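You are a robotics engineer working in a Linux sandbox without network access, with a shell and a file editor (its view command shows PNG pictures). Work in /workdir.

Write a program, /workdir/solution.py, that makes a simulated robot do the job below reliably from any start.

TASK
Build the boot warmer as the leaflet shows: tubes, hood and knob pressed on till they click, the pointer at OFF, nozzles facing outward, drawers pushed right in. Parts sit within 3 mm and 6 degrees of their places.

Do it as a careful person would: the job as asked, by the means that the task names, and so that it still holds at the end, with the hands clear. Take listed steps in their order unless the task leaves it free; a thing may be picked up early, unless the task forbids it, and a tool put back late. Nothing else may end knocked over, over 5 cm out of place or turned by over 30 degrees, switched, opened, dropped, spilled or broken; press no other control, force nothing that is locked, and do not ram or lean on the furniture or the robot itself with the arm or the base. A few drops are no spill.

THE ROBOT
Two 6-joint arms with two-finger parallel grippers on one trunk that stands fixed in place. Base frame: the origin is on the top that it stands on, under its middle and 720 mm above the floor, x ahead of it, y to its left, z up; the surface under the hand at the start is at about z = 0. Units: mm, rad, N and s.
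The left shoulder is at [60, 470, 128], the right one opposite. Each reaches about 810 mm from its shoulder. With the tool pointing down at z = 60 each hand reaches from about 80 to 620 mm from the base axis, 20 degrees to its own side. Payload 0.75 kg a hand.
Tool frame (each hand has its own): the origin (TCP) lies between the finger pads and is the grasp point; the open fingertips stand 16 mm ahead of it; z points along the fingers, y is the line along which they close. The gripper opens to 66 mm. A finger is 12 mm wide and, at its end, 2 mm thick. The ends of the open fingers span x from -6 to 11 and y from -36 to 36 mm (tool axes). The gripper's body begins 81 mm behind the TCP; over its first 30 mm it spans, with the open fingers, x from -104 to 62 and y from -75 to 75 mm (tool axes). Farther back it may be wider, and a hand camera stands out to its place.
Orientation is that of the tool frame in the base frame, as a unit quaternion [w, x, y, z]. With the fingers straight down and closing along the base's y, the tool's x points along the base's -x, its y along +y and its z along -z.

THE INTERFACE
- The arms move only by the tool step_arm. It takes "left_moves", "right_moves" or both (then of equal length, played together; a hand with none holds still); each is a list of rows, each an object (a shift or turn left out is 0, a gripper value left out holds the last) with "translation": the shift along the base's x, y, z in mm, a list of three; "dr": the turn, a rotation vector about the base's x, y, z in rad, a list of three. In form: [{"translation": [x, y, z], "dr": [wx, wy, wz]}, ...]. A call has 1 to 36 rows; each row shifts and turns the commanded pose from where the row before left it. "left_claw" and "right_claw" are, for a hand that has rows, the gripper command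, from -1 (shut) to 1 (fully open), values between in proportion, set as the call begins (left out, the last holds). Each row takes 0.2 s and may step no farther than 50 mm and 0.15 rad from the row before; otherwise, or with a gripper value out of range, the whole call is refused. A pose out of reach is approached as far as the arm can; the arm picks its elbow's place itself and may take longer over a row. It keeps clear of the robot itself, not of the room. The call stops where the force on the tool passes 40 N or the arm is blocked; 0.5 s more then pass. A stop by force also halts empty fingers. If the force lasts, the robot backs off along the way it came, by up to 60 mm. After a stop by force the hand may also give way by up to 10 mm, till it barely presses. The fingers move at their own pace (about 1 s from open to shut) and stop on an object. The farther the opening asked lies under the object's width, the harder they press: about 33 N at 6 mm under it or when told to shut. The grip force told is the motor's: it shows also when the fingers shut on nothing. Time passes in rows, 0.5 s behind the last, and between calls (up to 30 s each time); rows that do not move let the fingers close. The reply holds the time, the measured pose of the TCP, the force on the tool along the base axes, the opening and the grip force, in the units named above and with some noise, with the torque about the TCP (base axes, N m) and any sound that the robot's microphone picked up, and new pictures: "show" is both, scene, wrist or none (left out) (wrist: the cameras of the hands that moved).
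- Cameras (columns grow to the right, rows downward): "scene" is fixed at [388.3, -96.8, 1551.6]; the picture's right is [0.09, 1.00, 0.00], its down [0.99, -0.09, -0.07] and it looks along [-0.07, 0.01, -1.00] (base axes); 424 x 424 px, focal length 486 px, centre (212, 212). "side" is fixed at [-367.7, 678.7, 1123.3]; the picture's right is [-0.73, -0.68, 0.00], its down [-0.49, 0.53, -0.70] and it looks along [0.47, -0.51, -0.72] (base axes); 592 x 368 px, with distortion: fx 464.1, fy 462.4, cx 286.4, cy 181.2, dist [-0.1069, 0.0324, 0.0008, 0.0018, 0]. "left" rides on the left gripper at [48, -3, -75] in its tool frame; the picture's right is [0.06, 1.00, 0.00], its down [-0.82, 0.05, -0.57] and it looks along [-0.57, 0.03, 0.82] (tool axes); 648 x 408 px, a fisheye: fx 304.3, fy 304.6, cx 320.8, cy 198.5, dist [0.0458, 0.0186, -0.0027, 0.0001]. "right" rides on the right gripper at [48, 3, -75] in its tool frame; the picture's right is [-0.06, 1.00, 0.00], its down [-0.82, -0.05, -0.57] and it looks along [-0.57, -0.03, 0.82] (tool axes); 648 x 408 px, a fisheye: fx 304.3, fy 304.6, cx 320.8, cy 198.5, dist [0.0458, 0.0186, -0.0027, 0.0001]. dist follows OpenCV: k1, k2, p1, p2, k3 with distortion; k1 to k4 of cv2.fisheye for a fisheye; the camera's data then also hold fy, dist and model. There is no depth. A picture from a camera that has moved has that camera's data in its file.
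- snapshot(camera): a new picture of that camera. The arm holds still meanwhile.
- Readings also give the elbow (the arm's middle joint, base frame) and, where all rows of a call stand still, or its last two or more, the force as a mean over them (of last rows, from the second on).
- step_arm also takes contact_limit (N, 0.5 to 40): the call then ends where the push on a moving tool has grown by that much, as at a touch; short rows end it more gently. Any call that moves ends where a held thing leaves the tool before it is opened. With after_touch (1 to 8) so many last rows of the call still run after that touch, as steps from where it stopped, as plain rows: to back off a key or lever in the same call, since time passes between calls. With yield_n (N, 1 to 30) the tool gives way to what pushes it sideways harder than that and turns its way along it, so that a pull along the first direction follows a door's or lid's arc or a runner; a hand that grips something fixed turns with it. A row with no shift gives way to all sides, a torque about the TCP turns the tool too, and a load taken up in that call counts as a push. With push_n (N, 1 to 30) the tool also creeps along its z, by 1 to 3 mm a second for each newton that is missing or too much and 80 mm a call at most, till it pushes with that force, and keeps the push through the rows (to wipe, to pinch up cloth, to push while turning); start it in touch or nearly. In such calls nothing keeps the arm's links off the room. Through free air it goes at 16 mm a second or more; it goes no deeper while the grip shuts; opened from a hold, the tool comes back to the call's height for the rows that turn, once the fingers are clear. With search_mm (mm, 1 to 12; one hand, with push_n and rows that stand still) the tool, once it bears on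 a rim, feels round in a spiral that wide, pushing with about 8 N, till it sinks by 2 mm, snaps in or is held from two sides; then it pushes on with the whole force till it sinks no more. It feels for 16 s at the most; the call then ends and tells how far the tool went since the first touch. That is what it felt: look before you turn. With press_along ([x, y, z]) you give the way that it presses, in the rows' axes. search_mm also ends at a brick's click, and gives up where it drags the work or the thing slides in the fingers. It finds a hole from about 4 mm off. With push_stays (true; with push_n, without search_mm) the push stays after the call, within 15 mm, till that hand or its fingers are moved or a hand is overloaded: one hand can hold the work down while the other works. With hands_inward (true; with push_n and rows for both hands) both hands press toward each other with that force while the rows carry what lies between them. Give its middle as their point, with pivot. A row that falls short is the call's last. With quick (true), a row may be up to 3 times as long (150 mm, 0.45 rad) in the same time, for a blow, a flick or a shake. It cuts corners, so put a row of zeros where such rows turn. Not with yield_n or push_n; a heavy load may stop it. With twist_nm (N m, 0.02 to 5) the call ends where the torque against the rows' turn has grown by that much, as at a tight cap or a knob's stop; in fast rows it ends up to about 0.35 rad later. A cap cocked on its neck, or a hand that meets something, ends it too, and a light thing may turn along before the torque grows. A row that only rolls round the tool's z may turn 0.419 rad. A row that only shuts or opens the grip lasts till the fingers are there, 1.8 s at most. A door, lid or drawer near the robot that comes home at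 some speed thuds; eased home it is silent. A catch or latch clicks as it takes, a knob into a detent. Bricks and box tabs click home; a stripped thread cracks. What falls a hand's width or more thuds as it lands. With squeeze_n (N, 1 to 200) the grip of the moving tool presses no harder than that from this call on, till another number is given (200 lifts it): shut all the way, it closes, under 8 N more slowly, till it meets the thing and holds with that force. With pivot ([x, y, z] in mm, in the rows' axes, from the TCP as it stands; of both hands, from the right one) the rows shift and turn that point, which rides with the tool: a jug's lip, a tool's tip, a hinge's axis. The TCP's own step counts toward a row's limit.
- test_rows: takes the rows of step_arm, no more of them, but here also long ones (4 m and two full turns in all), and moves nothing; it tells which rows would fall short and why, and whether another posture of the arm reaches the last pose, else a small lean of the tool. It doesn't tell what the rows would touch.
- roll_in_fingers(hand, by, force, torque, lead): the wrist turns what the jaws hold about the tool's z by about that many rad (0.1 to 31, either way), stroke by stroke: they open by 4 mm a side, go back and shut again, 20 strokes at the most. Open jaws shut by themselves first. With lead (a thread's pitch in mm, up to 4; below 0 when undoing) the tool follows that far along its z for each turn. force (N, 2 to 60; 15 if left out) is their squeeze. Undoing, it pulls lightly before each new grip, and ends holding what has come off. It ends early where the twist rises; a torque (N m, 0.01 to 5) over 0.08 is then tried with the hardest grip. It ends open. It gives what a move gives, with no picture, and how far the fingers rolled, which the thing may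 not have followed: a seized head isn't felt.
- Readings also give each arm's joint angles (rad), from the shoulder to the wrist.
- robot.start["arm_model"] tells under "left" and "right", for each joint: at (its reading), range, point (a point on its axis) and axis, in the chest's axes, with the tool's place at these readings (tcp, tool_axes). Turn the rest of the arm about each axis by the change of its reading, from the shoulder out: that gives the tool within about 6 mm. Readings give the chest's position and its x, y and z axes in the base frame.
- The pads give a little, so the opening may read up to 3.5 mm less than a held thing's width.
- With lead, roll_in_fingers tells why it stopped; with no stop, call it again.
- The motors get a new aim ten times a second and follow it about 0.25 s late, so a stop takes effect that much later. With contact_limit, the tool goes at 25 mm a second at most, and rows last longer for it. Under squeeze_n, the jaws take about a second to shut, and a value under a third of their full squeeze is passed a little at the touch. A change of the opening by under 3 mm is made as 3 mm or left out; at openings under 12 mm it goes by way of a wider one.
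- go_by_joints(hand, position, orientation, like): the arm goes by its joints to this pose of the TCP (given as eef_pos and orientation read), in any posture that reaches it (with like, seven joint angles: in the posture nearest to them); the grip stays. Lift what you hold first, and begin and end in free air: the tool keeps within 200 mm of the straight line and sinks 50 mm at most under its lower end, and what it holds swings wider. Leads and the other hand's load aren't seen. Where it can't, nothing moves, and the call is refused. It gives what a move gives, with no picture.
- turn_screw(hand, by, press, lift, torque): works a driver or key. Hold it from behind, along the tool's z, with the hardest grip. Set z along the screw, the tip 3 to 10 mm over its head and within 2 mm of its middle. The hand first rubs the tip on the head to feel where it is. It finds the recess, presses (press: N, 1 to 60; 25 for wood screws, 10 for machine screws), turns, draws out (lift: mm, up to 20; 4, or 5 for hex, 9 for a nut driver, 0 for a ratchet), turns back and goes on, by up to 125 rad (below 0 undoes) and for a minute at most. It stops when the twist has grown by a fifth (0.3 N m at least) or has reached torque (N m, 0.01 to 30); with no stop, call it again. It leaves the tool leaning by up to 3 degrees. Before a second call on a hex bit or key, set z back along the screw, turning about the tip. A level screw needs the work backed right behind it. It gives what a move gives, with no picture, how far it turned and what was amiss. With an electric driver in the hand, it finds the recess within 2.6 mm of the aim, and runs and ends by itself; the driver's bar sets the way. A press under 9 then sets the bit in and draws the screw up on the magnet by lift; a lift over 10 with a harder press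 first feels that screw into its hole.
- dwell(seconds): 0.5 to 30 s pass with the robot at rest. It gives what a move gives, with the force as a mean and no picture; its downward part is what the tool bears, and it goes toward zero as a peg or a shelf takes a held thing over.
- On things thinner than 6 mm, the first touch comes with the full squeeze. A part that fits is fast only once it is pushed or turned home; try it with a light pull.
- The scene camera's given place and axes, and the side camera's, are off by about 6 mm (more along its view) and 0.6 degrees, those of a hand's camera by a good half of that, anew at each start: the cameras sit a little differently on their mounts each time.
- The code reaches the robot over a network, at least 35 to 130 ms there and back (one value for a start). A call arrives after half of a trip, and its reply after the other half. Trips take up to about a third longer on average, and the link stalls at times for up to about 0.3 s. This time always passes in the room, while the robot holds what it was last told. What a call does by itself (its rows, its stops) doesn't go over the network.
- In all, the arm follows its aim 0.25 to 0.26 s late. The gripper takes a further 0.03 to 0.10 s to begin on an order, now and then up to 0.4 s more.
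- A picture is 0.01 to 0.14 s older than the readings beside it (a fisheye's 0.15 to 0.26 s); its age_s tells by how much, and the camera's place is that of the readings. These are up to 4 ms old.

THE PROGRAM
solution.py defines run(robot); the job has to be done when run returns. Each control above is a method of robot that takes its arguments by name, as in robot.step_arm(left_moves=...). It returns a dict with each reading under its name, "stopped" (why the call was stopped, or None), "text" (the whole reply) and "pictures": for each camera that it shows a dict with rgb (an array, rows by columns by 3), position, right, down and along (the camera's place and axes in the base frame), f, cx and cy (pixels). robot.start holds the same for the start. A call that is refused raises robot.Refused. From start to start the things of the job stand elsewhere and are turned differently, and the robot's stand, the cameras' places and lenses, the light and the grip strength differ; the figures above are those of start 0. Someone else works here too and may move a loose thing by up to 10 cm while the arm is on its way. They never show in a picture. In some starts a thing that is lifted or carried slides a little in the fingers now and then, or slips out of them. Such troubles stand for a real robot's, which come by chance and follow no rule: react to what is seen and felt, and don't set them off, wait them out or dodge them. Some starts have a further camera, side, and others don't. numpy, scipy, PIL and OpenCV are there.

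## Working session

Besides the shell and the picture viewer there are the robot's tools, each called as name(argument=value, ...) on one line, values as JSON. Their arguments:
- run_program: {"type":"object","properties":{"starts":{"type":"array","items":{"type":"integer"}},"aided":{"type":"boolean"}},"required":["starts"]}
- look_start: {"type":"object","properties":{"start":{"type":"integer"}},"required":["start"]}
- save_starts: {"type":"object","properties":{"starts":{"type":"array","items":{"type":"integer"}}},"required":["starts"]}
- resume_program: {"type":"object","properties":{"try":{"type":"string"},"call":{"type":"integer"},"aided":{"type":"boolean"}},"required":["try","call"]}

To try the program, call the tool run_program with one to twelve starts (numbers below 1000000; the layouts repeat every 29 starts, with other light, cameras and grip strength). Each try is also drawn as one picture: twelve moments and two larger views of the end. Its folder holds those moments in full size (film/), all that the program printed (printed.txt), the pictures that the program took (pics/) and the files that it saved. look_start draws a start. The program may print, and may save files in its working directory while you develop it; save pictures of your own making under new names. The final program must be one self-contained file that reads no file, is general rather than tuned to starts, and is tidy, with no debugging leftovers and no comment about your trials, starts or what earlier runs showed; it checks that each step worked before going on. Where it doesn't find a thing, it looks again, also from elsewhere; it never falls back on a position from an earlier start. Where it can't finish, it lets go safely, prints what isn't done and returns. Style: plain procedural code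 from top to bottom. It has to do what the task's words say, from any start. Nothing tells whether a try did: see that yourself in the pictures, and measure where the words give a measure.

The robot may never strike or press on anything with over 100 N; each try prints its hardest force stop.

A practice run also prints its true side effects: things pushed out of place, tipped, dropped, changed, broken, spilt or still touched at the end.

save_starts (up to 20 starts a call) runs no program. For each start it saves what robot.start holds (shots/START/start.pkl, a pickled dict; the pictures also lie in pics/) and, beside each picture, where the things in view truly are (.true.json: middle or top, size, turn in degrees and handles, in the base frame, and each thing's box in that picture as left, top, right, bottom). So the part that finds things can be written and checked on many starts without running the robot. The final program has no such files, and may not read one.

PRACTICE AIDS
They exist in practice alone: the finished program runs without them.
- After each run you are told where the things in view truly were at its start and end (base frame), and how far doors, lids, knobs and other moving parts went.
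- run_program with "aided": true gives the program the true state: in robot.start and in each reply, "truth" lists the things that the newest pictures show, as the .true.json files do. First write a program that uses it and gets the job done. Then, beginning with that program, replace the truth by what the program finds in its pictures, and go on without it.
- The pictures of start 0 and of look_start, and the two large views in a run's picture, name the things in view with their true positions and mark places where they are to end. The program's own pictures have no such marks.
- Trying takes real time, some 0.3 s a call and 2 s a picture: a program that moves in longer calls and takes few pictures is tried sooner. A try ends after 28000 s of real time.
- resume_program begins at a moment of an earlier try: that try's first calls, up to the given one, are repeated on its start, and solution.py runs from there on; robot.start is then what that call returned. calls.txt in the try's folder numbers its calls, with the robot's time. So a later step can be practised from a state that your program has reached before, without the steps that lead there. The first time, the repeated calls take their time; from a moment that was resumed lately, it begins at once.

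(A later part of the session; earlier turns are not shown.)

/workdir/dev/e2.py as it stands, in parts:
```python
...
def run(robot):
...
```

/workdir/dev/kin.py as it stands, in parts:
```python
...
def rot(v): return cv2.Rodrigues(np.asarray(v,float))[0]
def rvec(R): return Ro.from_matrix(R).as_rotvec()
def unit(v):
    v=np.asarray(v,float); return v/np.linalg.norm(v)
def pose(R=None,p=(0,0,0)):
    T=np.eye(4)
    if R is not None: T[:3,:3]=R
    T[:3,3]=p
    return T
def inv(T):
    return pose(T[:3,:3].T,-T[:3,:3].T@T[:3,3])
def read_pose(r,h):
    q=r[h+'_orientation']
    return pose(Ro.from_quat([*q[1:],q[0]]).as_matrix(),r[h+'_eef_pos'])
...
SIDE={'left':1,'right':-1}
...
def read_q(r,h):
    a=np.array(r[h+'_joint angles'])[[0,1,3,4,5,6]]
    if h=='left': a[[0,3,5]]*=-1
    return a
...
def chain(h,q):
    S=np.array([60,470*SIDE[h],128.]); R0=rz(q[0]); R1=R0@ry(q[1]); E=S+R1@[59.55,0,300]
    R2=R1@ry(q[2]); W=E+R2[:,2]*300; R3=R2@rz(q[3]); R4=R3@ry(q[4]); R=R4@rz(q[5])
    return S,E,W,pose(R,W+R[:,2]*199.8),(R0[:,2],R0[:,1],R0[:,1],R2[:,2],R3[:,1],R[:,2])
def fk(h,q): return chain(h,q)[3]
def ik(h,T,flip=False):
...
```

View /workdir/tmp/a.png

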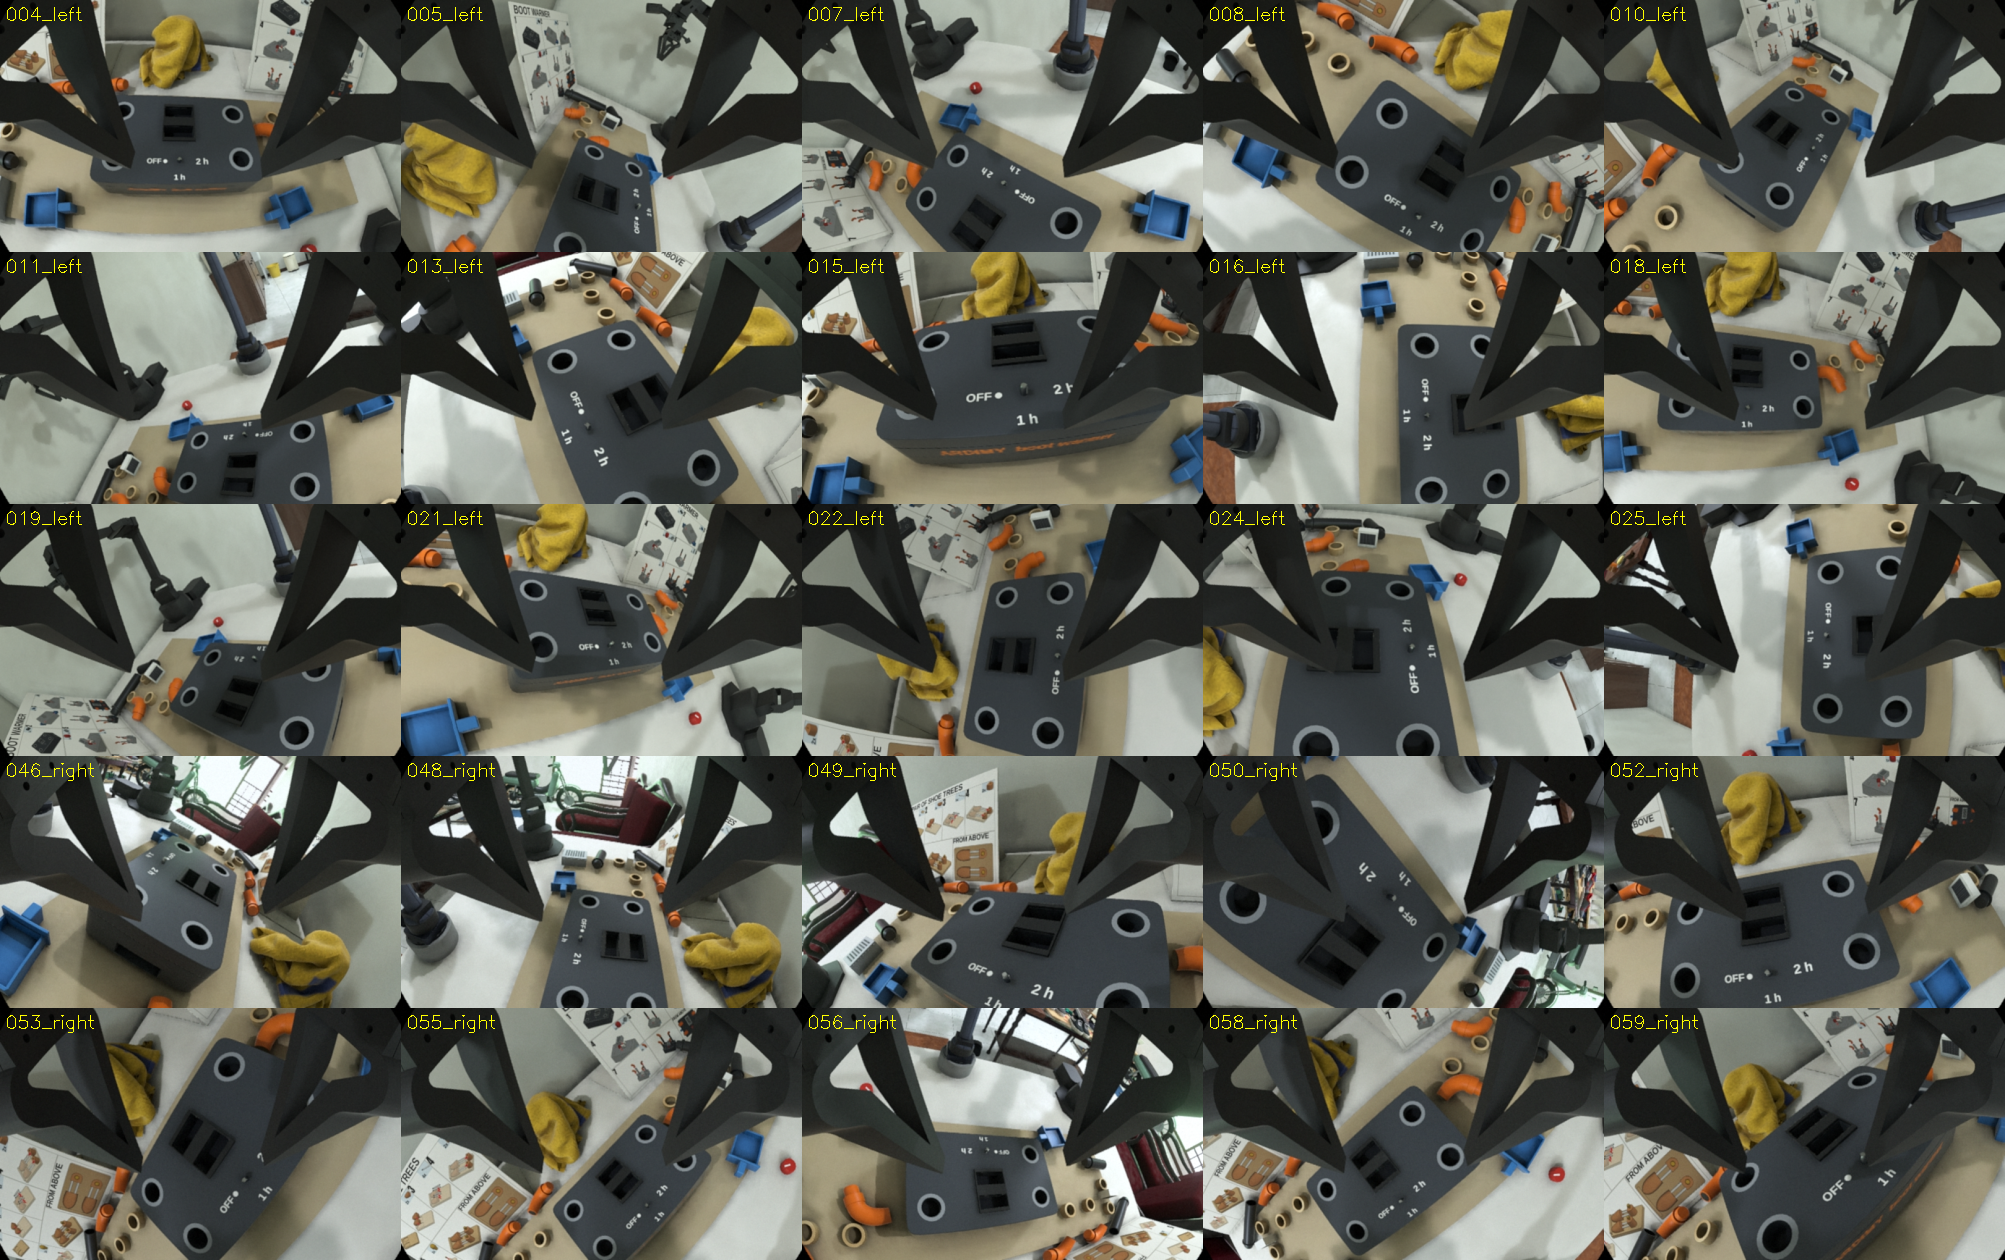

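```bash
cd /workdir; cat > dev/vis0.py <<'E'
import sys; sys.path.insert(0,'/workdir/dev')
from kin import *
from scipy.optimize import least_squares
import json,glob
def camT(p): 
    R=np.column_stack([p['right'],p['down'],p['along']]); U,_,Vt=np.linalg.svd(R)
    return pose(U@Vt,p['position'])
def app(T,P): return P@T[:3,:3].T+T[:3,3]
K=np.array([0.0458,0.0186,-0.0027,0.0001])
def proj(P):
    r=np.hypot(P[...,0],P[...,1])+1e-9; t=np.arctan2(r,P[...,2]); t2=t*t
    s=t*(1+t2*(K[0]+t2*(K[1]+t2*(K[2]+t2*K[3]))))/r
    return np.stack([320.8+304.3*s*P[...,0],198.5+304.6*s*P[...,1]],-1)
_t=np.linspace(0,1.6,800); _d=_t*(1+K[0]*_t**2+K[1]*_t**4+K[2]*_t**6+K[3]*_t**8)
def rays(u):
    x=(u[...,0]-320.8)/304.3; y=(u[...,1]-198.5)/304.6; d=np.hypot(x,y)+1e-12; t=np.interp(d,_d,_t)
    return np.stack([np.sin(t)*x/d,np.sin(t)*y/d,np.cos(t)],-1)
def samp(im,u):
    sh=u.shape[:-1]; u=u.reshape(-1,2).astype(np.float32); n=len(u); pad=(-n)%1000
    u=np.vstack([u,np.zeros((pad,2),np.float32)]).reshape(-1,1000,2)
    o=cv2.remap(im,u,None,cv2.INTER_LINEAR,borderMode=cv2.BORDER_REPLICATE)
    return o.reshape(-1,*im.shape[2:])[:n].reshape(*sh,*im.shape[2:])
def twist(x): return pose(rot(x[:3]),x[3:6])
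def ortho(rgb,T,z,x0,x1,y0,y1,s):
    X,Y=np.meshgrid(np.arange(x1,x0,-1/s),np.arange(y1,y0,-1/s),indexing='ij')
    P=app(inv(T),np.stack([X,Y,X*0+z],-1)); u=proj(P).astype(np.float32)
    return cv2.remap(rgb,u,None,cv2.INTER_CUBIC)
E
cat > tmp/o1.py <<'E'
import sys; sys.path.insert(0,'/workdir/dev')
from vis0 import *
L=pickle.load(open('runs/005_start6/log.pkl','rb'))
T=[]
for i,(t,r) in enumerate(L):
    if t in SIDE and len(T)<8 and i%3==0:
        p=r['pictures'][t]; o=ortho(p['rgb'],camT(p),79,245,445,-125,175,1.6)
        for x in range(-100,101,20): cv2.line(o,(0,int((100+x)*1.6)),(480,int((100+x)*1.6)),(0,120,0) if x else (255,0,0),1)
        for y in range(-140,141,20): cv2.line(o,(int((150+y)*1.6),0),(int((150+y)*1.6),320),(0,120,0) if y else (255,0,0),1)
        T.append(o[...,::-1])
cv2.imwrite('tmp/a.png',np.vstack([np.hstack(T[:4]),np.hstack(T[4:])]))
E
python3 tmp/o1.py
```

```text
(no output)
```

View /workdir/tmp/a.png

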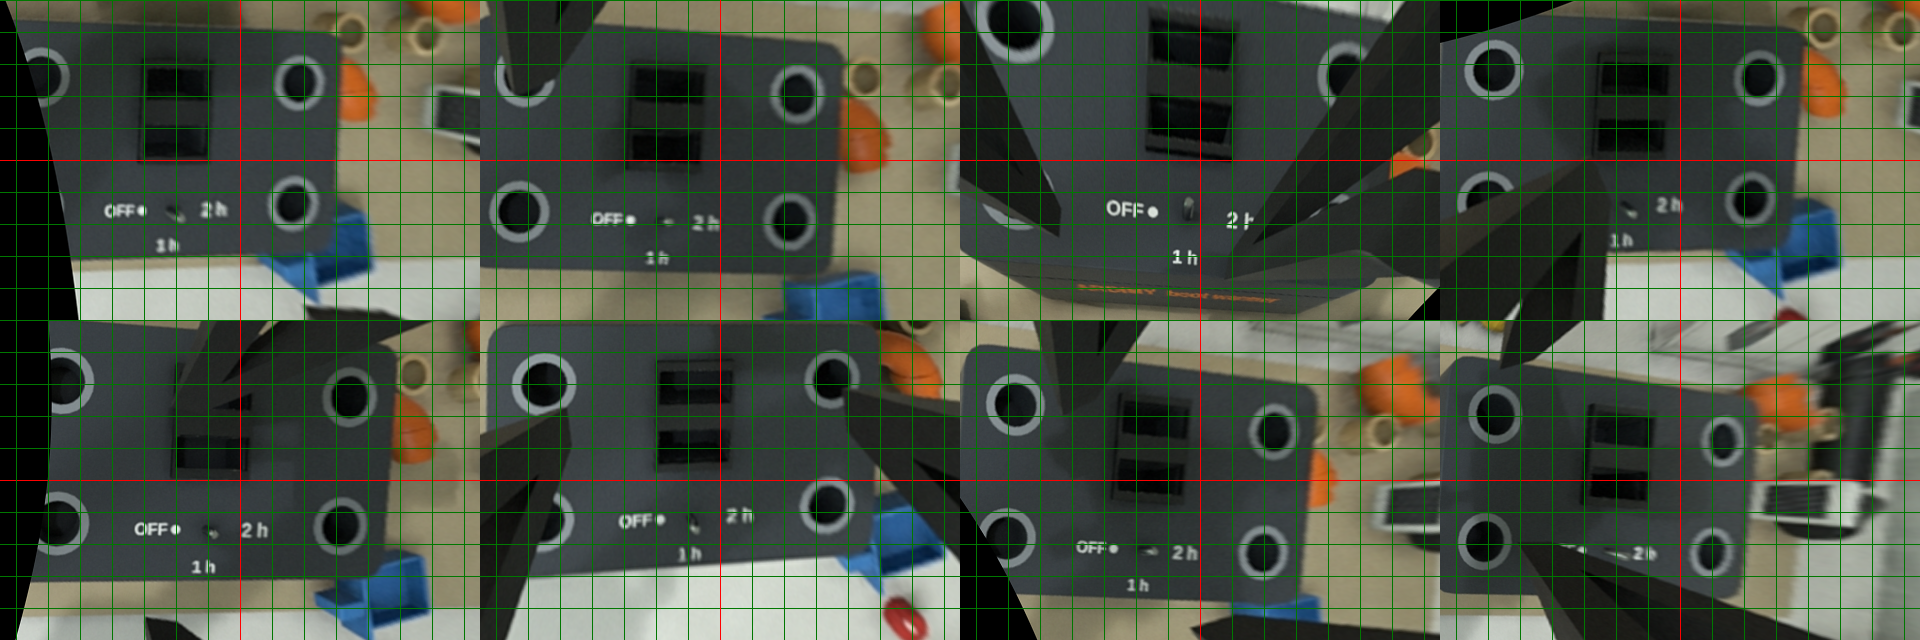

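```bash
cd /workdir; cat > dev/ba1.py <<'E'
import sys; sys.path.insert(0,'/workdir/dev')
from vis0 import *
from scipy.ndimage import gaussian_filter1d
G0=dict(sx=45,sy=95,zt=79,ro=19,ri=13.5,sx0=0,zb=9,hx=435-345,h1=215,hro=16)
def circ(c,r,n):
    a=np.arange(n)*2*np.pi/n; d=np.stack([np.cos(a),np.sin(a),0*a],-1); return c+r*d,d
def feats(g):
    P,N,S,Id=[],[],[],[]
    for i in (-1,1):
        for j in (-1,1):
            for r,s in ((g['ro'],-1),(g['ri'],1)):
                p,d=circ(np.array([g['sx0']+i*g['sx'],j*g['sy'],g['zt']]),r,32); P.append(p);N.append(d);S+=[s]*32;Id+=[0]*32
    for s in(-1,1):
        t=np.linspace(-1,1,40)
        P.append(np.stack([t*0+s*80,t*105,t*0+g['zt']],-1));N.append(np.tile([s,0,0],(40,1)));S+=[1]*40;Id+=[1]*40
        P.append(np.stack([t*60,t*0+s*130,t*0+g['zt']],-1));N.append(np.tile([0,s,0],(40,1)));S+=[1]*40;Id+=[1]*40
        t=np.linspace(-1,1,80)
        P.append(np.stack([t*0+s*145,t*410,t*0+g['zb']],-1));N.append(np.tile([s,0,0],(80,1)));S+=[1]*80;Id+=[2]*80
        t=np.linspace(-1,1,30)
        P.append(np.stack([t*140,t*0+s*420,t*0+g['zb']],-1));N.append(np.tile([0,s,0],(30,1)));S+=[1]*30;Id+=[2]*30
    return np.vstack(P),np.vstack(N).astype(float),np.array(S),np.array(Id)
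def coarse(L,T,g):
    C=np.array([[i*g['sx'],j*g['sy'],g['zt']] for i in(-1,1) for j in(-1,1)])
    P=np.array([[circ(c,r,10)[0] for r in(9,16.3,23)] for c in C]).reshape(-1,3)
    best=[]
    a=np.radians(np.arange(-12,12.1,.6)); Rs=Ro.from_rotvec(np.stack(np.meshgrid(a,a,np.radians(np.arange(-9,9.1,1.5))),-1).reshape(-1,3)).as_matrix()
    Lb=cv2.GaussianBlur(L,(0,0),1.2)
    for dz in(-20,-10,0,10,20):
        T2=T@pose(None,[0,0,dz]); Q=app(inv(T2),P)
        v=samp(Lb,proj(Q@Rs)).reshape(-1,4,3,10)
        s=np.clip(np.minimum(v[:,:,1]-v[:,:,0],v[:,:,1]-v[:,:,2]),-.1,.4).mean((1,2)); k=s.argmax()
        best.append((s[k],T2@pose(Rs[k])))
    return max(best,key=lambda b:b[0])
def measure(L,T,g,R,mask):
    P,N,S,Id=feats(g); Ti=inv(T); u=proj(app(Ti,P)); 
    tn=np.cross(N,[0,0,1]); t=proj(app(Ti,P+tn*.1))-u; n=np.stack([-t[:,1],t[:,0]],-1); n/=np.linalg.norm(n,axis=1)[:,None]
    n*=np.sign(((proj(app(Ti,P+N*.1))-u)*n).sum(1))[:,None]
    ok=(u>4).all(1)&(u<[644,404]).all(1)&(app(Ti,P)[:,2]>20)&(samp(mask,u)<.1)
    far=((T[:3,3]-P)*N).sum(1)<0
    ok&=(Id==0)|far
    k=np.arange(-R-1,R+1.01,.5); v=samp(L,u[:,None]+k[:,None]*n[:,None]); d=(v[:,3:-1]-v[:,1:-3])*S[:,None]; k=k[2:-2]
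    j=np.clip(d.argmax(1),1,len(k)-2); i=np.arange(len(P)); a,b,c=d[i,j-1],d[i,j],d[i,j+1]
    off=k[j]+.25*np.clip((a-c)/(a-2*b+c-1e-9),-1,1); ok&=(b>np.where(Id==2,4,5))&(b>=a)&(b>=c)
    return np.flatnonzero(ok),(u+off[:,None]*n)[ok],n[ok]
def resid(T,P,m): return ((proj(app(inv(T),P[m[0]]))-m[1])*m[2]).sum(1)
def fit(L,T,g,mask,Rs=(6,4,3,2,2)):
    P=feats(g)[0]
    for R in Rs:
        m=measure(L,T,g,R,mask)
        x=least_squares(lambda x:np.r_[resid(T@twist(x),P,m),x[3:]*.05],np.zeros(6),loss='cauchy',f_scale=R/5,x_scale=[.003]*3+[1]*3).x; T=T@twist(x)
    return T,m
def load(run):
    Lg=pickle.load(open(f'runs/{run}/log.pkl','rb')); st=int(run.split('start')[1])%29
    B=[t['centre'] for t in pickle.load(open('tmp/T.pkl','rb'))[st]+json.load(open(f'shots/{st}/pics/000_scene.true.json'))['things'] if 'base' in t['name']][0]
    V=[]
    for h in SIDE:
        ims=np.array([r['pictures'][h]['rgb'].max(2) for t,r in Lg if t==h]); mask=cv2.dilate((np.percentile(ims,90,axis=0)<62).astype(np.float32),np.ones((9,9)))
        for i,(t,r) in enumerate(Lg):
            if t==h: V.append(dict(run=run,h=h,r=r,prev=Lg[i-1][1],B=np.array([B[0],B[1],0]),mask=mask))
    return V
if __name__=='__main__':
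    V=load('005_start6')+load('005_start24'); g=dict(G0)
    for v in V:
        p=v['r']['pictures'][v['h']]; v['L']=p['rgb'].astype(np.float32).mean(2)
        T=pose(None,-v['B'])@camT(p); v['T0']=T
        v['s'],T=coarse(np.log(v['L']+8),T,g); v['T'],v['m']=fit(v['L'],T,g,v['mask'])
    pickle.dump(V,open('tmp/V.pkl','wb'))
    print(np.array([v['s'] for v in V])); print([len(v['m'][0]) for v in V]); print(np.array([np.median(abs(resid(v['T'],feats(g)[0],v['m']))) for v in V]))
E
time python3 dev/ba1.py
```

```text
[0.26 0.19 0.22 0.28 0.23 0.32 0.27 0.15 0.28 0.21 0.26 0.25 0.29 0.25 0.26 0.24 0.32 0.21 0.3  0.23 0.27 0.21 0.19 0.16 0.27 0.2  0.13 0.22 0.26 0.25 0.26 0.23 0.26 0.2  0.31 0.22 0.32 0.29 0.23
 0.17 0.26 0.14 0.16 0.24 0.28 0.22 0.24 0.24 0.24 0.32 0.24 0.18 0.12 0.28 0.26 0.23 0.24 0.29 0.19 0.34 0.23 0.25 0.25 0.24 0.29 0.29 0.27 0.21 0.25 0.22 0.23 0.17 0.29 0.24 0.25 0.31 0.25 0.25
 0.3  0.19 0.27 0.25 0.32 0.22 0.31 0.21 0.31 0.18 0.29 0.23 0.15 0.3  0.26 0.14 0.22 0.27 0.19 0.25 0.26 0.29 0.24 0.2  0.3  0.21]
[279, 279, 310, 325, 370, 359, 285, 147, 255, 314, 285, 338, 360, 307, 333, 363, 265, 267, 291, 329, 258, 361, 346, 348, 346, 314, 324, 332, 249, 293, 269, 279, 318, 296, 377, 228, 342, 344, 246, 223, 356, 145, 276, 244, 321, 300, 298, 301, 306, 363, 239, 225, 203, 339, 340, 398, 271, 291, 212, 377, 337, 341, 297, 251, 376, 381, 246, 304, 237, 263, 374, 243, 350, 364, 310, 355, 333, 350, 320, 342, 320, 272, 321, 318, 269, 270, 358, 278, 293, 244, 324, 386, 312, 124, 275, 289, 368, 395, 285, 304, 286, 251, 340, 299]
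[0.41 0.36 0.32 0.36 0.34 0.36 0.42 0.25 0.46 0.44 0.42 0.39 0.45 0.35 0.38 0.35 0.36 0.3  0.34 0.33 0.46 0.32 0.36 0.34 0.38 0.44 0.46 0.36 0.36 0.36 0.48 0.32 0.35 0.45 0.37 0.5  0.39 0.49 0.46
 0.41 0.36 0.42 0.4  0.3  0.37 0.57 0.32 0.31 0.35 0.42 0.4  0.37 0.37 0.35 0.35 0.33 0.34 0.41 0.32 0.34 0.44 0.38 0.28 0.25 0.37 0.35 0.39 0.37 0.47 0.45 0.33 0.25 0.4  0.38 0.31 0.45 0.31 0.44
 0.42 0.47 0.43 0.44 0.37 0.43 0.41 0.29 0.37 0.36 0.4  0.38 0.33 0.39 0.47 0.3  0.42 0.42 0.39 0.32 0.28 0.33 0.43 0.24 0.35 0.53]
real	1m18.862s
user	1m8.248s
sys	0m15.761s
```

```bash
cd /workdir; cat > dev/ba2.py <<'E'
import sys; sys.path.insert(0,'/workdir/dev')
from ba1 import *
from scipy.sparse import lil_matrix
V=pickle.load(open('tmp/V.pkl','rb')); V=[v for v in V if v['s']>.16]; g=dict(G0); keys=['sx','sy','zt','ro','ri','sx0']
for it in range(3):
    def f(x):
        gg=dict(g); gg.update(zip(keys,x[:6])); P=feats(gg)[0]
        return np.concatenate([resid(v['T']@twist(x[6+6*i:12+6*i]),P,v['m']) for i,v in enumerate(V)])
    x0=np.r_[[g[k] for k in keys],np.zeros(6*len(V))]; n=[len(v['m'][0]) for v in V]; o=np.r_[0,np.cumsum(n)]
    Sp=lil_matrix((o[-1],len(x0))); Sp[:,:6]=1
    for i in range(len(V)): Sp[o[i]:o[i+1],6+6*i:12+6*i]=1
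    x=least_squares(f,x0,jac_sparsity=Sp,loss='cauchy',f_scale=.4,x_scale='jac',max_nfev=40).x
    g.update(zip(keys,x[:6])); print({k:round(float(v),2) for k,v in g.items()},np.median(abs(f(x))))
    for i,v in enumerate(V):
        v['T'],v['m']=fit(v['L'],v['T']@twist(x[6+6*i:12+6*i]),g,v['mask'],(3,2))
pickle.dump((g,V),open('tmp/V2.pkl','wb'))
# mosaic
O=[]
for v in V:
    rgb=v['r']['pictures'][v['h']]['rgb'].astype(np.float32); rgb[v['mask']>0]=np.nan; rgb[:2]=np.nan;rgb[-2:]=np.nan;rgb[:,:2]=np.nan;rgb[:,-2:]=np.nan
    if v['T'][2,3]<300:
        o=ortho(np.nan_to_num(rgb,nan=-1e4),v['T'],g['zt'],-90,90,-140,140,6); o[o.min(2)<=0]=np.nan; O.append(o.astype(np.float16)) if len(O)<40 else 0
M=np.vstack([np.nanmedian(np.array([o[i:i+108] for o in O],np.float32),0) for i in range(0,1080,108)]); M=np.nan_to_num(255*(M/255)**.5).astype(np.uint8)[...,::-1].copy()
for x in range(-80,81,10): cv2.line(M,(0,(90-x)*6),(1680,(90-x)*6),(0,160,0) if x else (255,0,0),1)
for y in range(-130,131,10): cv2.line(M,((140-y)*6,0),((140-y)*6,1080),(0,160,0) if y else (255,0,0),1)
cv2.imwrite('tmp/a.png',M)
E
time python3 dev/ba2.py 2>&1 | grep -v -i warn
```

```text
{'sx': 43.7, 'sy': 95.46, 'zt': 78.87, 'ro': 19.58, 'ri': 13.72, 'sx0': 0.02, 'zb': 9.0, 'hx': 90.0, 'h1': 215.0, 'hro': 16.0} 0.22188039169217955
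{'sx': 43.34, 'sy': 95.58, 'zt': 78.72, 'ro': 19.69, 'ri': 13.83, 'sx0': 0.05, 'zb': 9.0, 'hx': 90.0, 'h1': 215.0, 'hro': 16.0} 0.17423076465074977
{'sx': 43.31, 'sy': 95.62, 'zt': 78.64, 'ro': 19.69, 'ri': 13.83, 'sx0': 0.08, 'zb': 9.0, 'hx': 90.0, 'h1': 215.0, 'hro': 16.0} 0.16492489212179415
real	0m43.065s
user	0m52.311s
sys	0m4.040s
```

View /workdir/tmp/a.png

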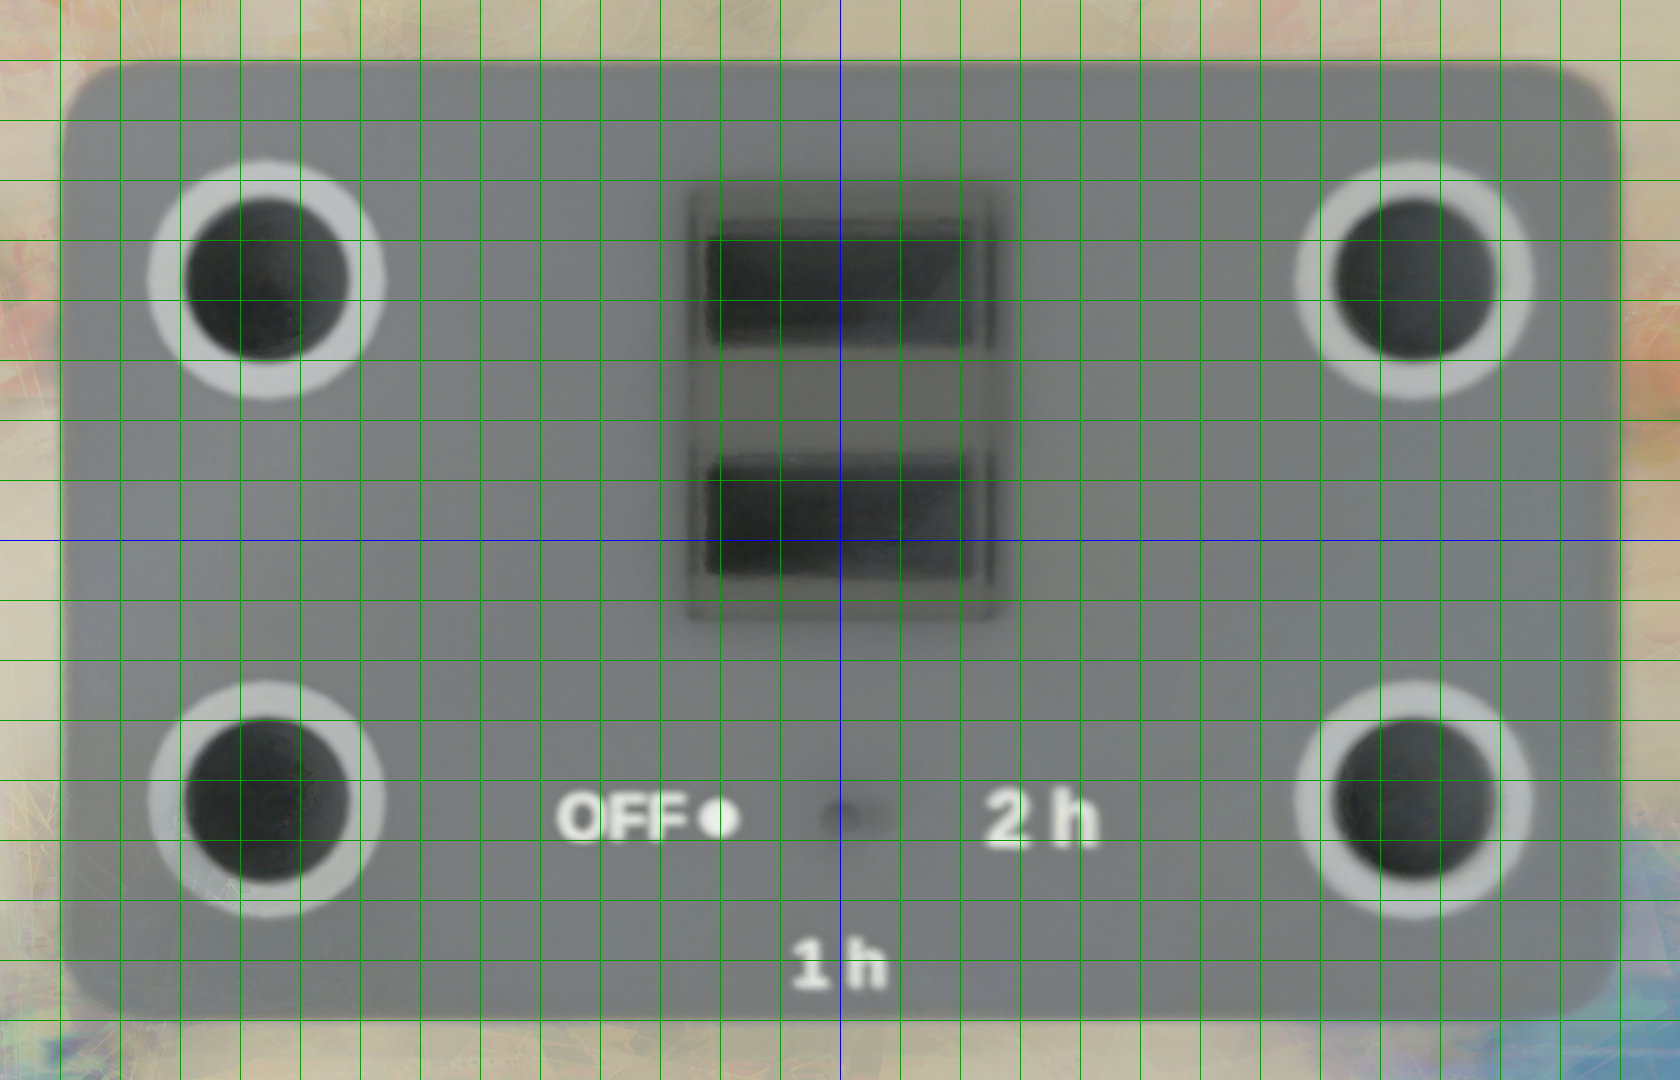

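```bash
cd /workdir; cat > dev/ba3.py <<'E'
import sys; sys.path.insert(0,'/workdir/dev')
from ba1 import *
from scipy.sparse import lil_matrix
g,V=pickle.load(open('tmp/V2.pkl','rb')); g.update(sx=43,sy=95,sx0=0,bx=80,by=130,wx=145,wy=420,zt=79,zb=9,zt2=79)
def feats2(g):
    P,N,S,Id=feats(g); P=P.copy()
    for k,(a,b) in {1:('bx','by'),2:('wx','wy')}.items():
        m=(Id==k)&(N[:,0]!=0); P[m,0]=N[m,0]*g[a]; m=(Id==k)&(N[:,1]!=0); P[m,1]=N[m,1]*g[b]
    P[Id==1,2]=g['zt2']
    return P
keys=['zb','ro','ri','bx','by','wx','wy','zt2']; nk=len(keys)
for v in V: v['L']=(255*(v['r']['pictures'][v['h']]['rgb'].astype(np.float32)/255)**2.2).mean(2)*2.5
for it in range(2):
    for v in V: v['m']=measure(v['L'],v['T'],g,2,v['mask'])
    def f(x):
        gg=dict(g); gg.update(zip(keys,x[:nk])); P=feats2(gg)
        return np.concatenate([resid(v['T']@twist(x[nk+6*i:nk+6+6*i]),P,v['m']) for i,v in enumerate(V)])
    x0=np.r_[[g[k] for k in keys],np.zeros(6*len(V))]; n=[len(v['m'][0]) for v in V]; o=np.r_[0,np.cumsum(n)]
    Sp=lil_matrix((o[-1],len(x0))); Sp[:,:nk]=1
    for i in range(len(V)): Sp[o[i]:o[i+1],nk+6*i:nk+6+6*i]=1
    x=least_squares(f,x0,jac_sparsity=Sp,loss='cauchy',f_scale=.3,x_scale='jac',max_nfev=40).x
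    g.update(zip(keys,x[:nk])); print({k:round(float(v),2) for k,v in g.items()},np.median(abs(f(x))))
    for i,v in enumerate(V): v['T']=v['T']@twist(x[nk+6*i:nk+6+6*i])
for v in V: v.pop('L')
pickle.dump((g,V),open('tmp/V3.pkl','wb'))
for run in ('005_start6','005_start24'):
  for h in SIDE:
    print(run,h)
    for v in [v for v in V if v['run']==run and v['h']==h][:9]:
        Tr=read_pose(v['r'],h); Tt=pose(None,v['B'])@v['T']@inv(pose(None,v['B'])@v['T0'])@Tr
        q=read_q(v['r'],h); qt=ik(h,Tt)
        print(Tt[:3,3]-Tr[:3,3],np.degrees(rvec(Tt[:3,:3]@Tr[:3,:3].T)),q,None if qt is None else np.degrees(qt-q),fk(h,q)[:3,3]-Tr[:3,3])
E
time python3 dev/ba3.py 2>&1 | grep -v -i warn
```

```text
{'sx': 43.0, 'sy': 95.0, 'zt': 79.0, 'ro': 19.35, 'ri': 14.16, 'sx0': 0.0, 'zb': 8.96, 'hx': 90.0, 'h1': 215.0, 'hro': 16.0, 'bx': 79.81, 'by': 129.72, 'wx': 144.66, 'wy': 418.86, 'zt2': 78.52} 0.1366549217415746
{'sx': 43.0, 'sy': 95.0, 'zt': 79.0, 'ro': 19.36, 'ri': 14.18, 'sx0': 0.0, 'zb': 8.88, 'hx': 90.0, 'h1': 215.0, 'hro': 16.0, 'bx': 79.82, 'by': 129.73, 'wx': 144.69, 'wy': 419.04, 'zt2': 78.5} 0.12938094723051943
005_start6 left
[-4.62 -6.11 -0.08] [-4.61  3.09  0.98] [-1.17  0.4   0.92 -0.03  1.75 -1.02] [ 1.11 -1.87  3.37 -4.61 -4.45 -0.68] [0.1  0.04 0.09]
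[-5.07 -9.39  8.48] [-5.35  0.78  2.33] [-0.53  0.55  0.82 -0.5   1.87  0.79] [ 0.67 -2.91  4.67 -4.83 -4.69 -0.27] [-0.36 -0.01 -1.05]
[-14.96  -4.83  -2.28] [-5.07  3.2   1.  ] [-1.08  0.2   1.26  0.17  1.46  1.54] [ 0.22 -2.62  4.07 -4.92 -4.12 -1.94] [-0.02 -0.28  0.21]
[ 1.79 -5.22  3.29] [-5.16  1.74  2.82] [-0.73  0.31  1.25 -0.41  1.58 -1.16] [ 1.68 -1.24  2.8  -5.12 -3.74  0.47] [-0.13  0.03  0.38]
[ -7.06 -12.08   2.2 ] [-5.38  1.53  1.98] [-0.76  0.19  1.24 -0.23  1.81  0.35] [ 0.48 -1.6   2.46 -4.94 -3.88 -1.09] [ 0.13 -0.04 -0.25]
[-11.26  -0.37   7.45] [-5.5   1.67  1.44] [-0.64  0.53  0.67 -0.47  1.76  2.25] [ 1.08 -5.95 10.58 -4.86 -6.66  1.29] [-0.12 -0.39  0.31]
[-3.29  1.73 -1.22] [-4.67  3.06  0.99] [-1.08  0.71  0.6   0.02  1.84 -2.14] [ 1.64 -5.07  9.43 -4.94 -7.15 -0.39] [-0.38  0.16 -0.09]
[-5.57  1.51  1.03] [-4.71  3.32  1.8 ] [-1.1   0.3   1.21 -0.06  1.37 -2.54] [ 1.45 -2.83  4.77 -5.02 -4.48 -0.24] [-0.11 -0.21  0.27]
[-2.47 -7.75  6.39] [-4.89  2.65  1.87] [-0.95  0.38  0.95 -0.42  1.7  -0.78] [ 1.03 -1.61  2.96 -4.62 -4.31 -0.17] [-0.25 -0.01  0.07]
005_start6 right
[-4.35  5.25  0.14] [ 2.16  0.4  -2.95] [ 0.93  0.14  1.33  0.11  1.36 -0.84] [ 0.61 -1.03  1.75  0.42 -2.71  3.57] [-0.35  0.46 -0.26]
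[-6.26  6.66  0.93] [ 2.79  0.6  -2.78] [1.08 0.25 1.49 0.01 0.93 0.5 ] [ 0.96 -0.73  1.61 -0.15 -3.23  4.35] [-0.3   0.29 -0.1 ]
[0.97 4.26 2.82] [ 1.3   1.52 -3.36] [0.94 0.14 1.85 0.82 0.46 2.73] [ 0.89 -0.05 -0.04 -0.67 -2.26  4.62] [ 0.39 -0.21 -0.3 ]
[-6.62  7.76 -2.17] [ 1.76 -0.7  -3.09] [1.04 0.62 0.77 0.01 1.77 1.13] [ 1.02 -1.33  2.63  0.16 -3.45  4.04] [ 0.08 -0.31 -0.65]
[-3.68  7.28  2.42] [ 1.66  0.91 -3.36] [0.95 0.24 1.51 0.43 0.89 1.46] [ 1.11 -0.44  0.91 -0.17 -2.9   4.14] [0.08 0.39 0.37]
[-7.05  8.43  0.01] [ 2.35  0.22 -2.64] [ 1.14  0.53  0.56 -0.04  1.71  1.75] [ 1.1  -1.09  2.45 -0.15 -3.17  4.  ] [-0.11 -0.07  0.39]
[-1.73  6.15  1.05] [ 1.94  0.62 -2.93] [ 0.82  0.35  0.97  0.18  1.43 -2.22] [ 0.43 -0.56  1.09  0.47 -2.24  3.37] [-0.11  0.15 -0.37]
[-4.42  7.93  0.77] [ 0.82  0.6  -3.46] [0.8  0.4  0.97 0.5  1.65 1.4 ] [ 0.86 -0.95  1.68  0.41 -2.94  3.43] [-0.01 -0.26 -0.1 ]
[-7.62  9.3  -1.79] [ 2.86 -0.01 -2.47] [ 1.26  0.58  1.04 -0.33  1.24  1.86] [ 1.08  0.22  0.41 -0.62 -2.07  4.83] [-0.35  0.01  0.34]
005_start24 left
[ 1.02 -3.9   4.3 ] [-3.51  1.77  1.88] [-0.76  0.09  1.56 -0.35  1.03  1.78] [ 0.91 -0.45  0.71 -3.85 -1.68 -0.21] [-0.15 -0.19 -1.22]
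[-0.25 -3.19  2.16] [-3.33  2.24  1.15] [-0.93  0.07  1.49  0.03  0.95  1.75] [ 0.94 -0.18  0.27 -3.56 -1.38 -0.43] [-0.4   0.05 -0.31]
[-2.47 -3.05 -1.08] [-2.58  2.89  0.56] [-1.13  0.11  1.33  0.33  1.04  2.34] [ 0.71 -0.14  0.18 -3.46 -0.92 -0.77] [0.53 0.06 0.07]
[-2.31 -2.69 -2.51] [-2.75  2.58  1.08] [-1.13  0.46  1.09  0.28  1.3   1.67] [ 0.88 -0.43  0.84 -3.35 -1.55 -0.77] [-0.29 -0.18 -0.15]
[-1.13 -2.63  0.57] [-3.07  1.35  1.63] [-0.83  0.68  0.78 -0.26  1.72  0.42] [ 0.8  -1.76  3.41 -2.98 -3.27 -0.19] [ 0.36  0.2  -0.81]
[-3.82 -0.73 -0.14] [-2.07  1.82  1.09] [-1.08  0.73  0.74 -0.07  1.63 -1.67] [ 0.59 -1.76  3.32 -2.57 -2.67 -0.56] [-0.46 -0.09 -0.49]
[-1.31 -4.01  0.7 ] [-3.08  1.64  1.96] [-0.96  0.18  1.48 -0.05  1.21  0.55] [ 0.77 -0.56  1.12 -2.9  -2.11 -0.83] [-0.34 -0.43  0.3 ]
[-0.68 -3.58  0.89] [-2.6   1.66  2.27] [-1.09  0.14  1.6  -0.17  1.04 -0.23] [ 0.47 -0.54  1.23 -2.4  -2.44 -1.05] [0.03 0.02 0.03]
[ 1.4  -2.18  3.97] [-2.26  1.73  2.44] [-0.97  0.01  1.72 -0.58  0.82 -0.94] [ 0.28 -0.53  0.98 -2.39 -2.21 -1.  ] [-0.59 -0.07 -0.13]
005_start24 right
[ 1.95 -0.21 14.06] [ 2.26  0.18 -1.43] [ 1.03 -0.07  1.89  0.5   0.67  1.59] [-0.24 -1.31 -0.2   0.72 -0.65  1.03] [ 0.34 -0.15  0.26]
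[-1.6  -0.48  9.84] [ 2.35 -0.72 -1.98] [ 0.58  0.15  1.74  0.69  1.41 -0.3 ] [-0.63 -2.36  1.83  1.92 -1.58 -0.14] [-0.1   0.12  0.2 ]
[-4.59 -0.55 11.01] [ 2.87 -0.44 -0.94] [0.66 0.18 1.35 0.51 1.44 0.15] [-0.4  -2.44  2.1   1.99 -1.97 -0.34] [-0.02 -0.   -0.1 ]
[ 2.57 -4.88  5.38] [ 3.27  0.44 -0.24] [ 0.81  0.72  0.56  0.21  1.77 -2.15] [-1.54 -3.6   5.9   2.61 -4.11 -1.5 ] [ 0.04  0.2  -0.59]
[ 0.82  5.3  11.4 ] [ 2.63  0.28 -0.72] [0.86 0.12 1.45 0.32 1.35 1.72] [-0.44 -0.35 -0.99  1.79 -0.41  0.3 ] [-0.31  0.63  0.38]
[-2.22  5.49 11.68] [ 2.61  0.41 -0.69] [0.97 0.14 1.35 0.37 1.44 1.46] [ 0.03 -0.56 -0.78  1.54 -0.79  0.63] [ 0.13 -0.04  0.17]
[ 3.27 -1.35  5.93] [2.97 0.91 0.  ] [ 0.93  0.59  0.81  0.02  1.77 -2.43] [-1.3  -1.49  1.34  2.51 -1.78 -1.01] [ 0.38 -0.42 -0.67]
[-2.51  6.25 11.34] [ 2.57  0.52 -0.57] [0.97 0.46 0.95 0.38 1.68 1.37] [-0.03 -0.46 -0.86  1.84 -0.85  0.58] [0.2  0.01 0.08]
[-10.63  -3.95  -0.74] [2.38 1.37 0.6 ] [ 1.24  0.03  1.73 -0.69  1.16 -0.25] [ 0.5  -2.47  2.67  1.57 -2.01  0.97] [ 0.29 -0.73 -0.22]
real	0m13.907s
user	0m21.444s
sys	0m0.687s
```

```bash
cd /workdir; cat > dev/km1.py <<'E'
import sys; sys.path.insert(0,'/workdir/dev')
from vis0 import *
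g,V=pickle.load(open('tmp/V3.pkl','rb'))
def tau(h,q):
    S,E,W,T,ax=chain(h,q); pts=[S,S,E,W,W,W]
    ms=[(1,.8,(S+E)/2),(2,.55,(E*.55+W*.45)),(3,.4,E*.2+W*.8),(5,.9,W+T[:3,2]*100-T[:3,0]*12)]
    return np.array([sum(m*9.81e-3*np.cross(c-pts[j],[0,0,-1])@ax[j] for k,m,c in ms if k>=j) for j in range(6)])
def jac(h,q):
    S,E,W,T,ax=chain(h,q); pts=[S,S,E,W,W,W]
    return np.array([np.r_[a,np.cross(a,T[:3,3]-p)] for a,p in zip(ax,pts)]).T
def skew(p): return np.array([[0,-p[2],p[1]],[p[2],0,-p[0]],[-p[1],p[0],0]])
for run in ('005_start6','005_start24'):
  for h in SIDE:
    Y=[];F={k:[] for k in('off','cam','sag','bsign','dir','base','len','gain','ecc')}
    for v in [v for v in V if v['run']==run and v['h']==h]:
        Tr=read_pose(v['r'],h); Tt=pose(None,v['B'])@v['T']@inv(pose(None,v['B'])@v['T0'])@Tr
        q=read_q(v['r'],h); J=jac(h,q); t=tau(h,q); R=Tr[:3,:3]; S,E,W,_,_=chain(h,q)
        Y.append(np.r_[rvec(Tt[:3,:3]@R.T),Tt[:3,3]-Tr[:3,3]])
        F['off'].append(J*.03); F['cam'].append(np.block([[R*.007,0*R],[0*R,R*3]])); F['sag'].append(J*t*[0,.01,.01,.03,.03,.1]); F['bsign'].append(J*np.tanh(t/.05)*.01)
        F['dir'].append(J*np.sign(q-read_q(v['prev'],h))*.01); F['base'].append(np.block([[np.eye(3)*.01,0*R],[-skew(Tr[:3,3]-S)*.01,np.eye(3)*3]]))
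        F['len'].append(np.array([np.r_[0,0,0,unit(E-S)],np.r_[0,0,0,unit(W-E)]]).T*3); F['gain'].append(J*q*.02); F['ecc'].append(np.hstack([J*np.sin(q),J*np.cos(q)])*.01)
    w=np.array([1/.002]*3+[1/.5]*3); Y=np.array(Y)
    print(run,h,len(Y))
    for ks in(['off','cam'],['off','cam','sag'],['off','cam','bsign'],['off','cam','dir'],['off','cam','base'],['off','cam','len'],['off','cam','gain'],['off','cam','ecc'],['off','cam','sag','bsign'],['off','cam','sag','base','len'],['off','cam','sag','bsign','dir'],['off','cam','sag','bsign','gain'],list(F)):
        A=np.concatenate([np.array(F[k]) for k in ks],2)*w[:,None]; y=Y*w; res=[]
        for i in range(len(Y)):
            m=np.arange(len(Y))!=i; a=A[m].reshape(-1,A.shape[2]); x=np.linalg.solve(a.T@a+np.eye(a.shape[1]),a.T@y[m].ravel()); res.append((y[i]-A[i]@x)/w)
        res=np.array(res); print('  %-50s rot %.2f pos %.2f'%(ks,np.degrees(np.sqrt((res[:,:3]**2).sum(1).mean())),np.sqrt((res[:,3:]**2).sum(1).mean())))
E
python3 dev/km1.py
```

```text
005_start6 left 24
  ['off', 'cam']                                     rot 0.37 pos 4.46
  ['off', 'cam', 'sag']                              rot 0.51 pos 3.20
  ['off', 'cam', 'bsign']                            rot 0.44 pos 4.08
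  ['off', 'cam', 'dir']                              rot 0.42 pos 4.17
  ['off', 'cam', 'base']                             rot 0.20 pos 0.91
  ['off', 'cam', 'len']                              rot 0.27 pos 1.46
  ['off', 'cam', 'gain']                             rot 0.47 pos 2.25
  ['off', 'cam', 'ecc']                              rot 0.48 pos 2.16
  ['off', 'cam', 'sag', 'bsign']                     rot 0.51 pos 3.21
  ['off', 'cam', 'sag', 'base', 'len']               rot 0.19 pos 0.90
  ['off', 'cam', 'sag', 'bsign', 'dir']              rot 0.52 pos 3.11
  ['off', 'cam', 'sag', 'bsign', 'gain']             rot 0.49 pos 2.17
  ['off', 'cam', 'sag', 'bsign', 'dir', 'base', 'len', 'gain', 'ecc'] rot 0.23 pos 0.85
005_start6 right 23
  ['off', 'cam']                                     rot 0.35 pos 1.94
  ['off', 'cam', 'sag']                              rot 0.34 pos 1.62
  ['off', 'cam', 'bsign']                            rot 0.38 pos 1.94
  ['off', 'cam', 'dir']                              rot 0.35 pos 1.93
  ['off', 'cam', 'base']                             rot 0.16 pos 0.58
  ['off', 'cam', 'len']                              rot 0.34 pos 1.21
  ['off', 'cam', 'gain']                             rot 0.35 pos 1.15
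  ['off', 'cam', 'ecc']                              rot 0.35 pos 1.14
  ['off', 'cam', 'sag', 'bsign']                     rot 0.34 pos 1.63
  ['off', 'cam', 'sag', 'base', 'len']               rot 0.15 pos 0.61
  ['off', 'cam', 'sag', 'bsign', 'dir']              rot 0.34 pos 1.65
  ['off', 'cam', 'sag', 'bsign', 'gain']             rot 0.34 pos 1.19
  ['off', 'cam', 'sag', 'bsign', 'dir', 'base', 'len', 'gain', 'ecc'] rot 0.16 pos 0.64
005_start24 left 25
  ['off', 'cam']                                     rot 0.28 pos 1.81
  ['off', 'cam', 'sag']                              rot 0.29 pos 1.52
  ['off', 'cam', 'bsign']                            rot 0.27 pos 1.73
  ['off', 'cam', 'dir']                              rot 0.29 pos 1.78
  ['off', 'cam', 'base']                             rot 0.19 pos 0.65
  ['off', 'cam', 'len']                              rot 0.25 pos 0.89
  ['off', 'cam', 'gain']                             rot 0.30 pos 1.00
  ['off', 'cam', 'ecc']                              rot 0.30 pos 1.03
  ['off', 'cam', 'sag', 'bsign']                     rot 0.28 pos 1.54
  ['off', 'cam', 'sag', 'base', 'len']               rot 0.18 pos 0.66
  ['off', 'cam', 'sag', 'bsign', 'dir']              rot 0.29 pos 1.53
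  ['off', 'cam', 'sag', 'bsign', 'gain']             rot 0.28 pos 1.05
  ['off', 'cam', 'sag', 'bsign', 'dir', 'base', 'len', 'gain', 'ecc'] rot 0.19 pos 0.73
005_start24 right 24
  ['off', 'cam']                                     rot 0.30 pos 2.46
  ['off', 'cam', 'sag']                              rot 0.33 pos 1.87
  ['off', 'cam', 'bsign']                            rot 0.30 pos 2.33
  ['off', 'cam', 'dir']                              rot 0.31 pos 2.30
  ['off', 'cam', 'base']                             rot 0.17 pos 0.71
  ['off', 'cam', 'len']                              rot 0.23 pos 1.25
  ['off', 'cam', 'gain']                             rot 0.37 pos 1.51
  ['off', 'cam', 'ecc']                              rot 0.34 pos 1.47
  ['off', 'cam', 'sag', 'bsign']                     rot 0.33 pos 1.89
  ['off', 'cam', 'sag', 'base', 'len']               rot 0.17 pos 0.72
  ['off', 'cam', 'sag', 'bsign', 'dir']              rot 0.34 pos 1.84
  ['off', 'cam', 'sag', 'bsign', 'gain']             rot 0.36 pos 1.45
  ['off', 'cam', 'sag', 'bsign', 'dir', 'base', 'len', 'gain', 'ecc'] rot 0.16 pos 0.71
```

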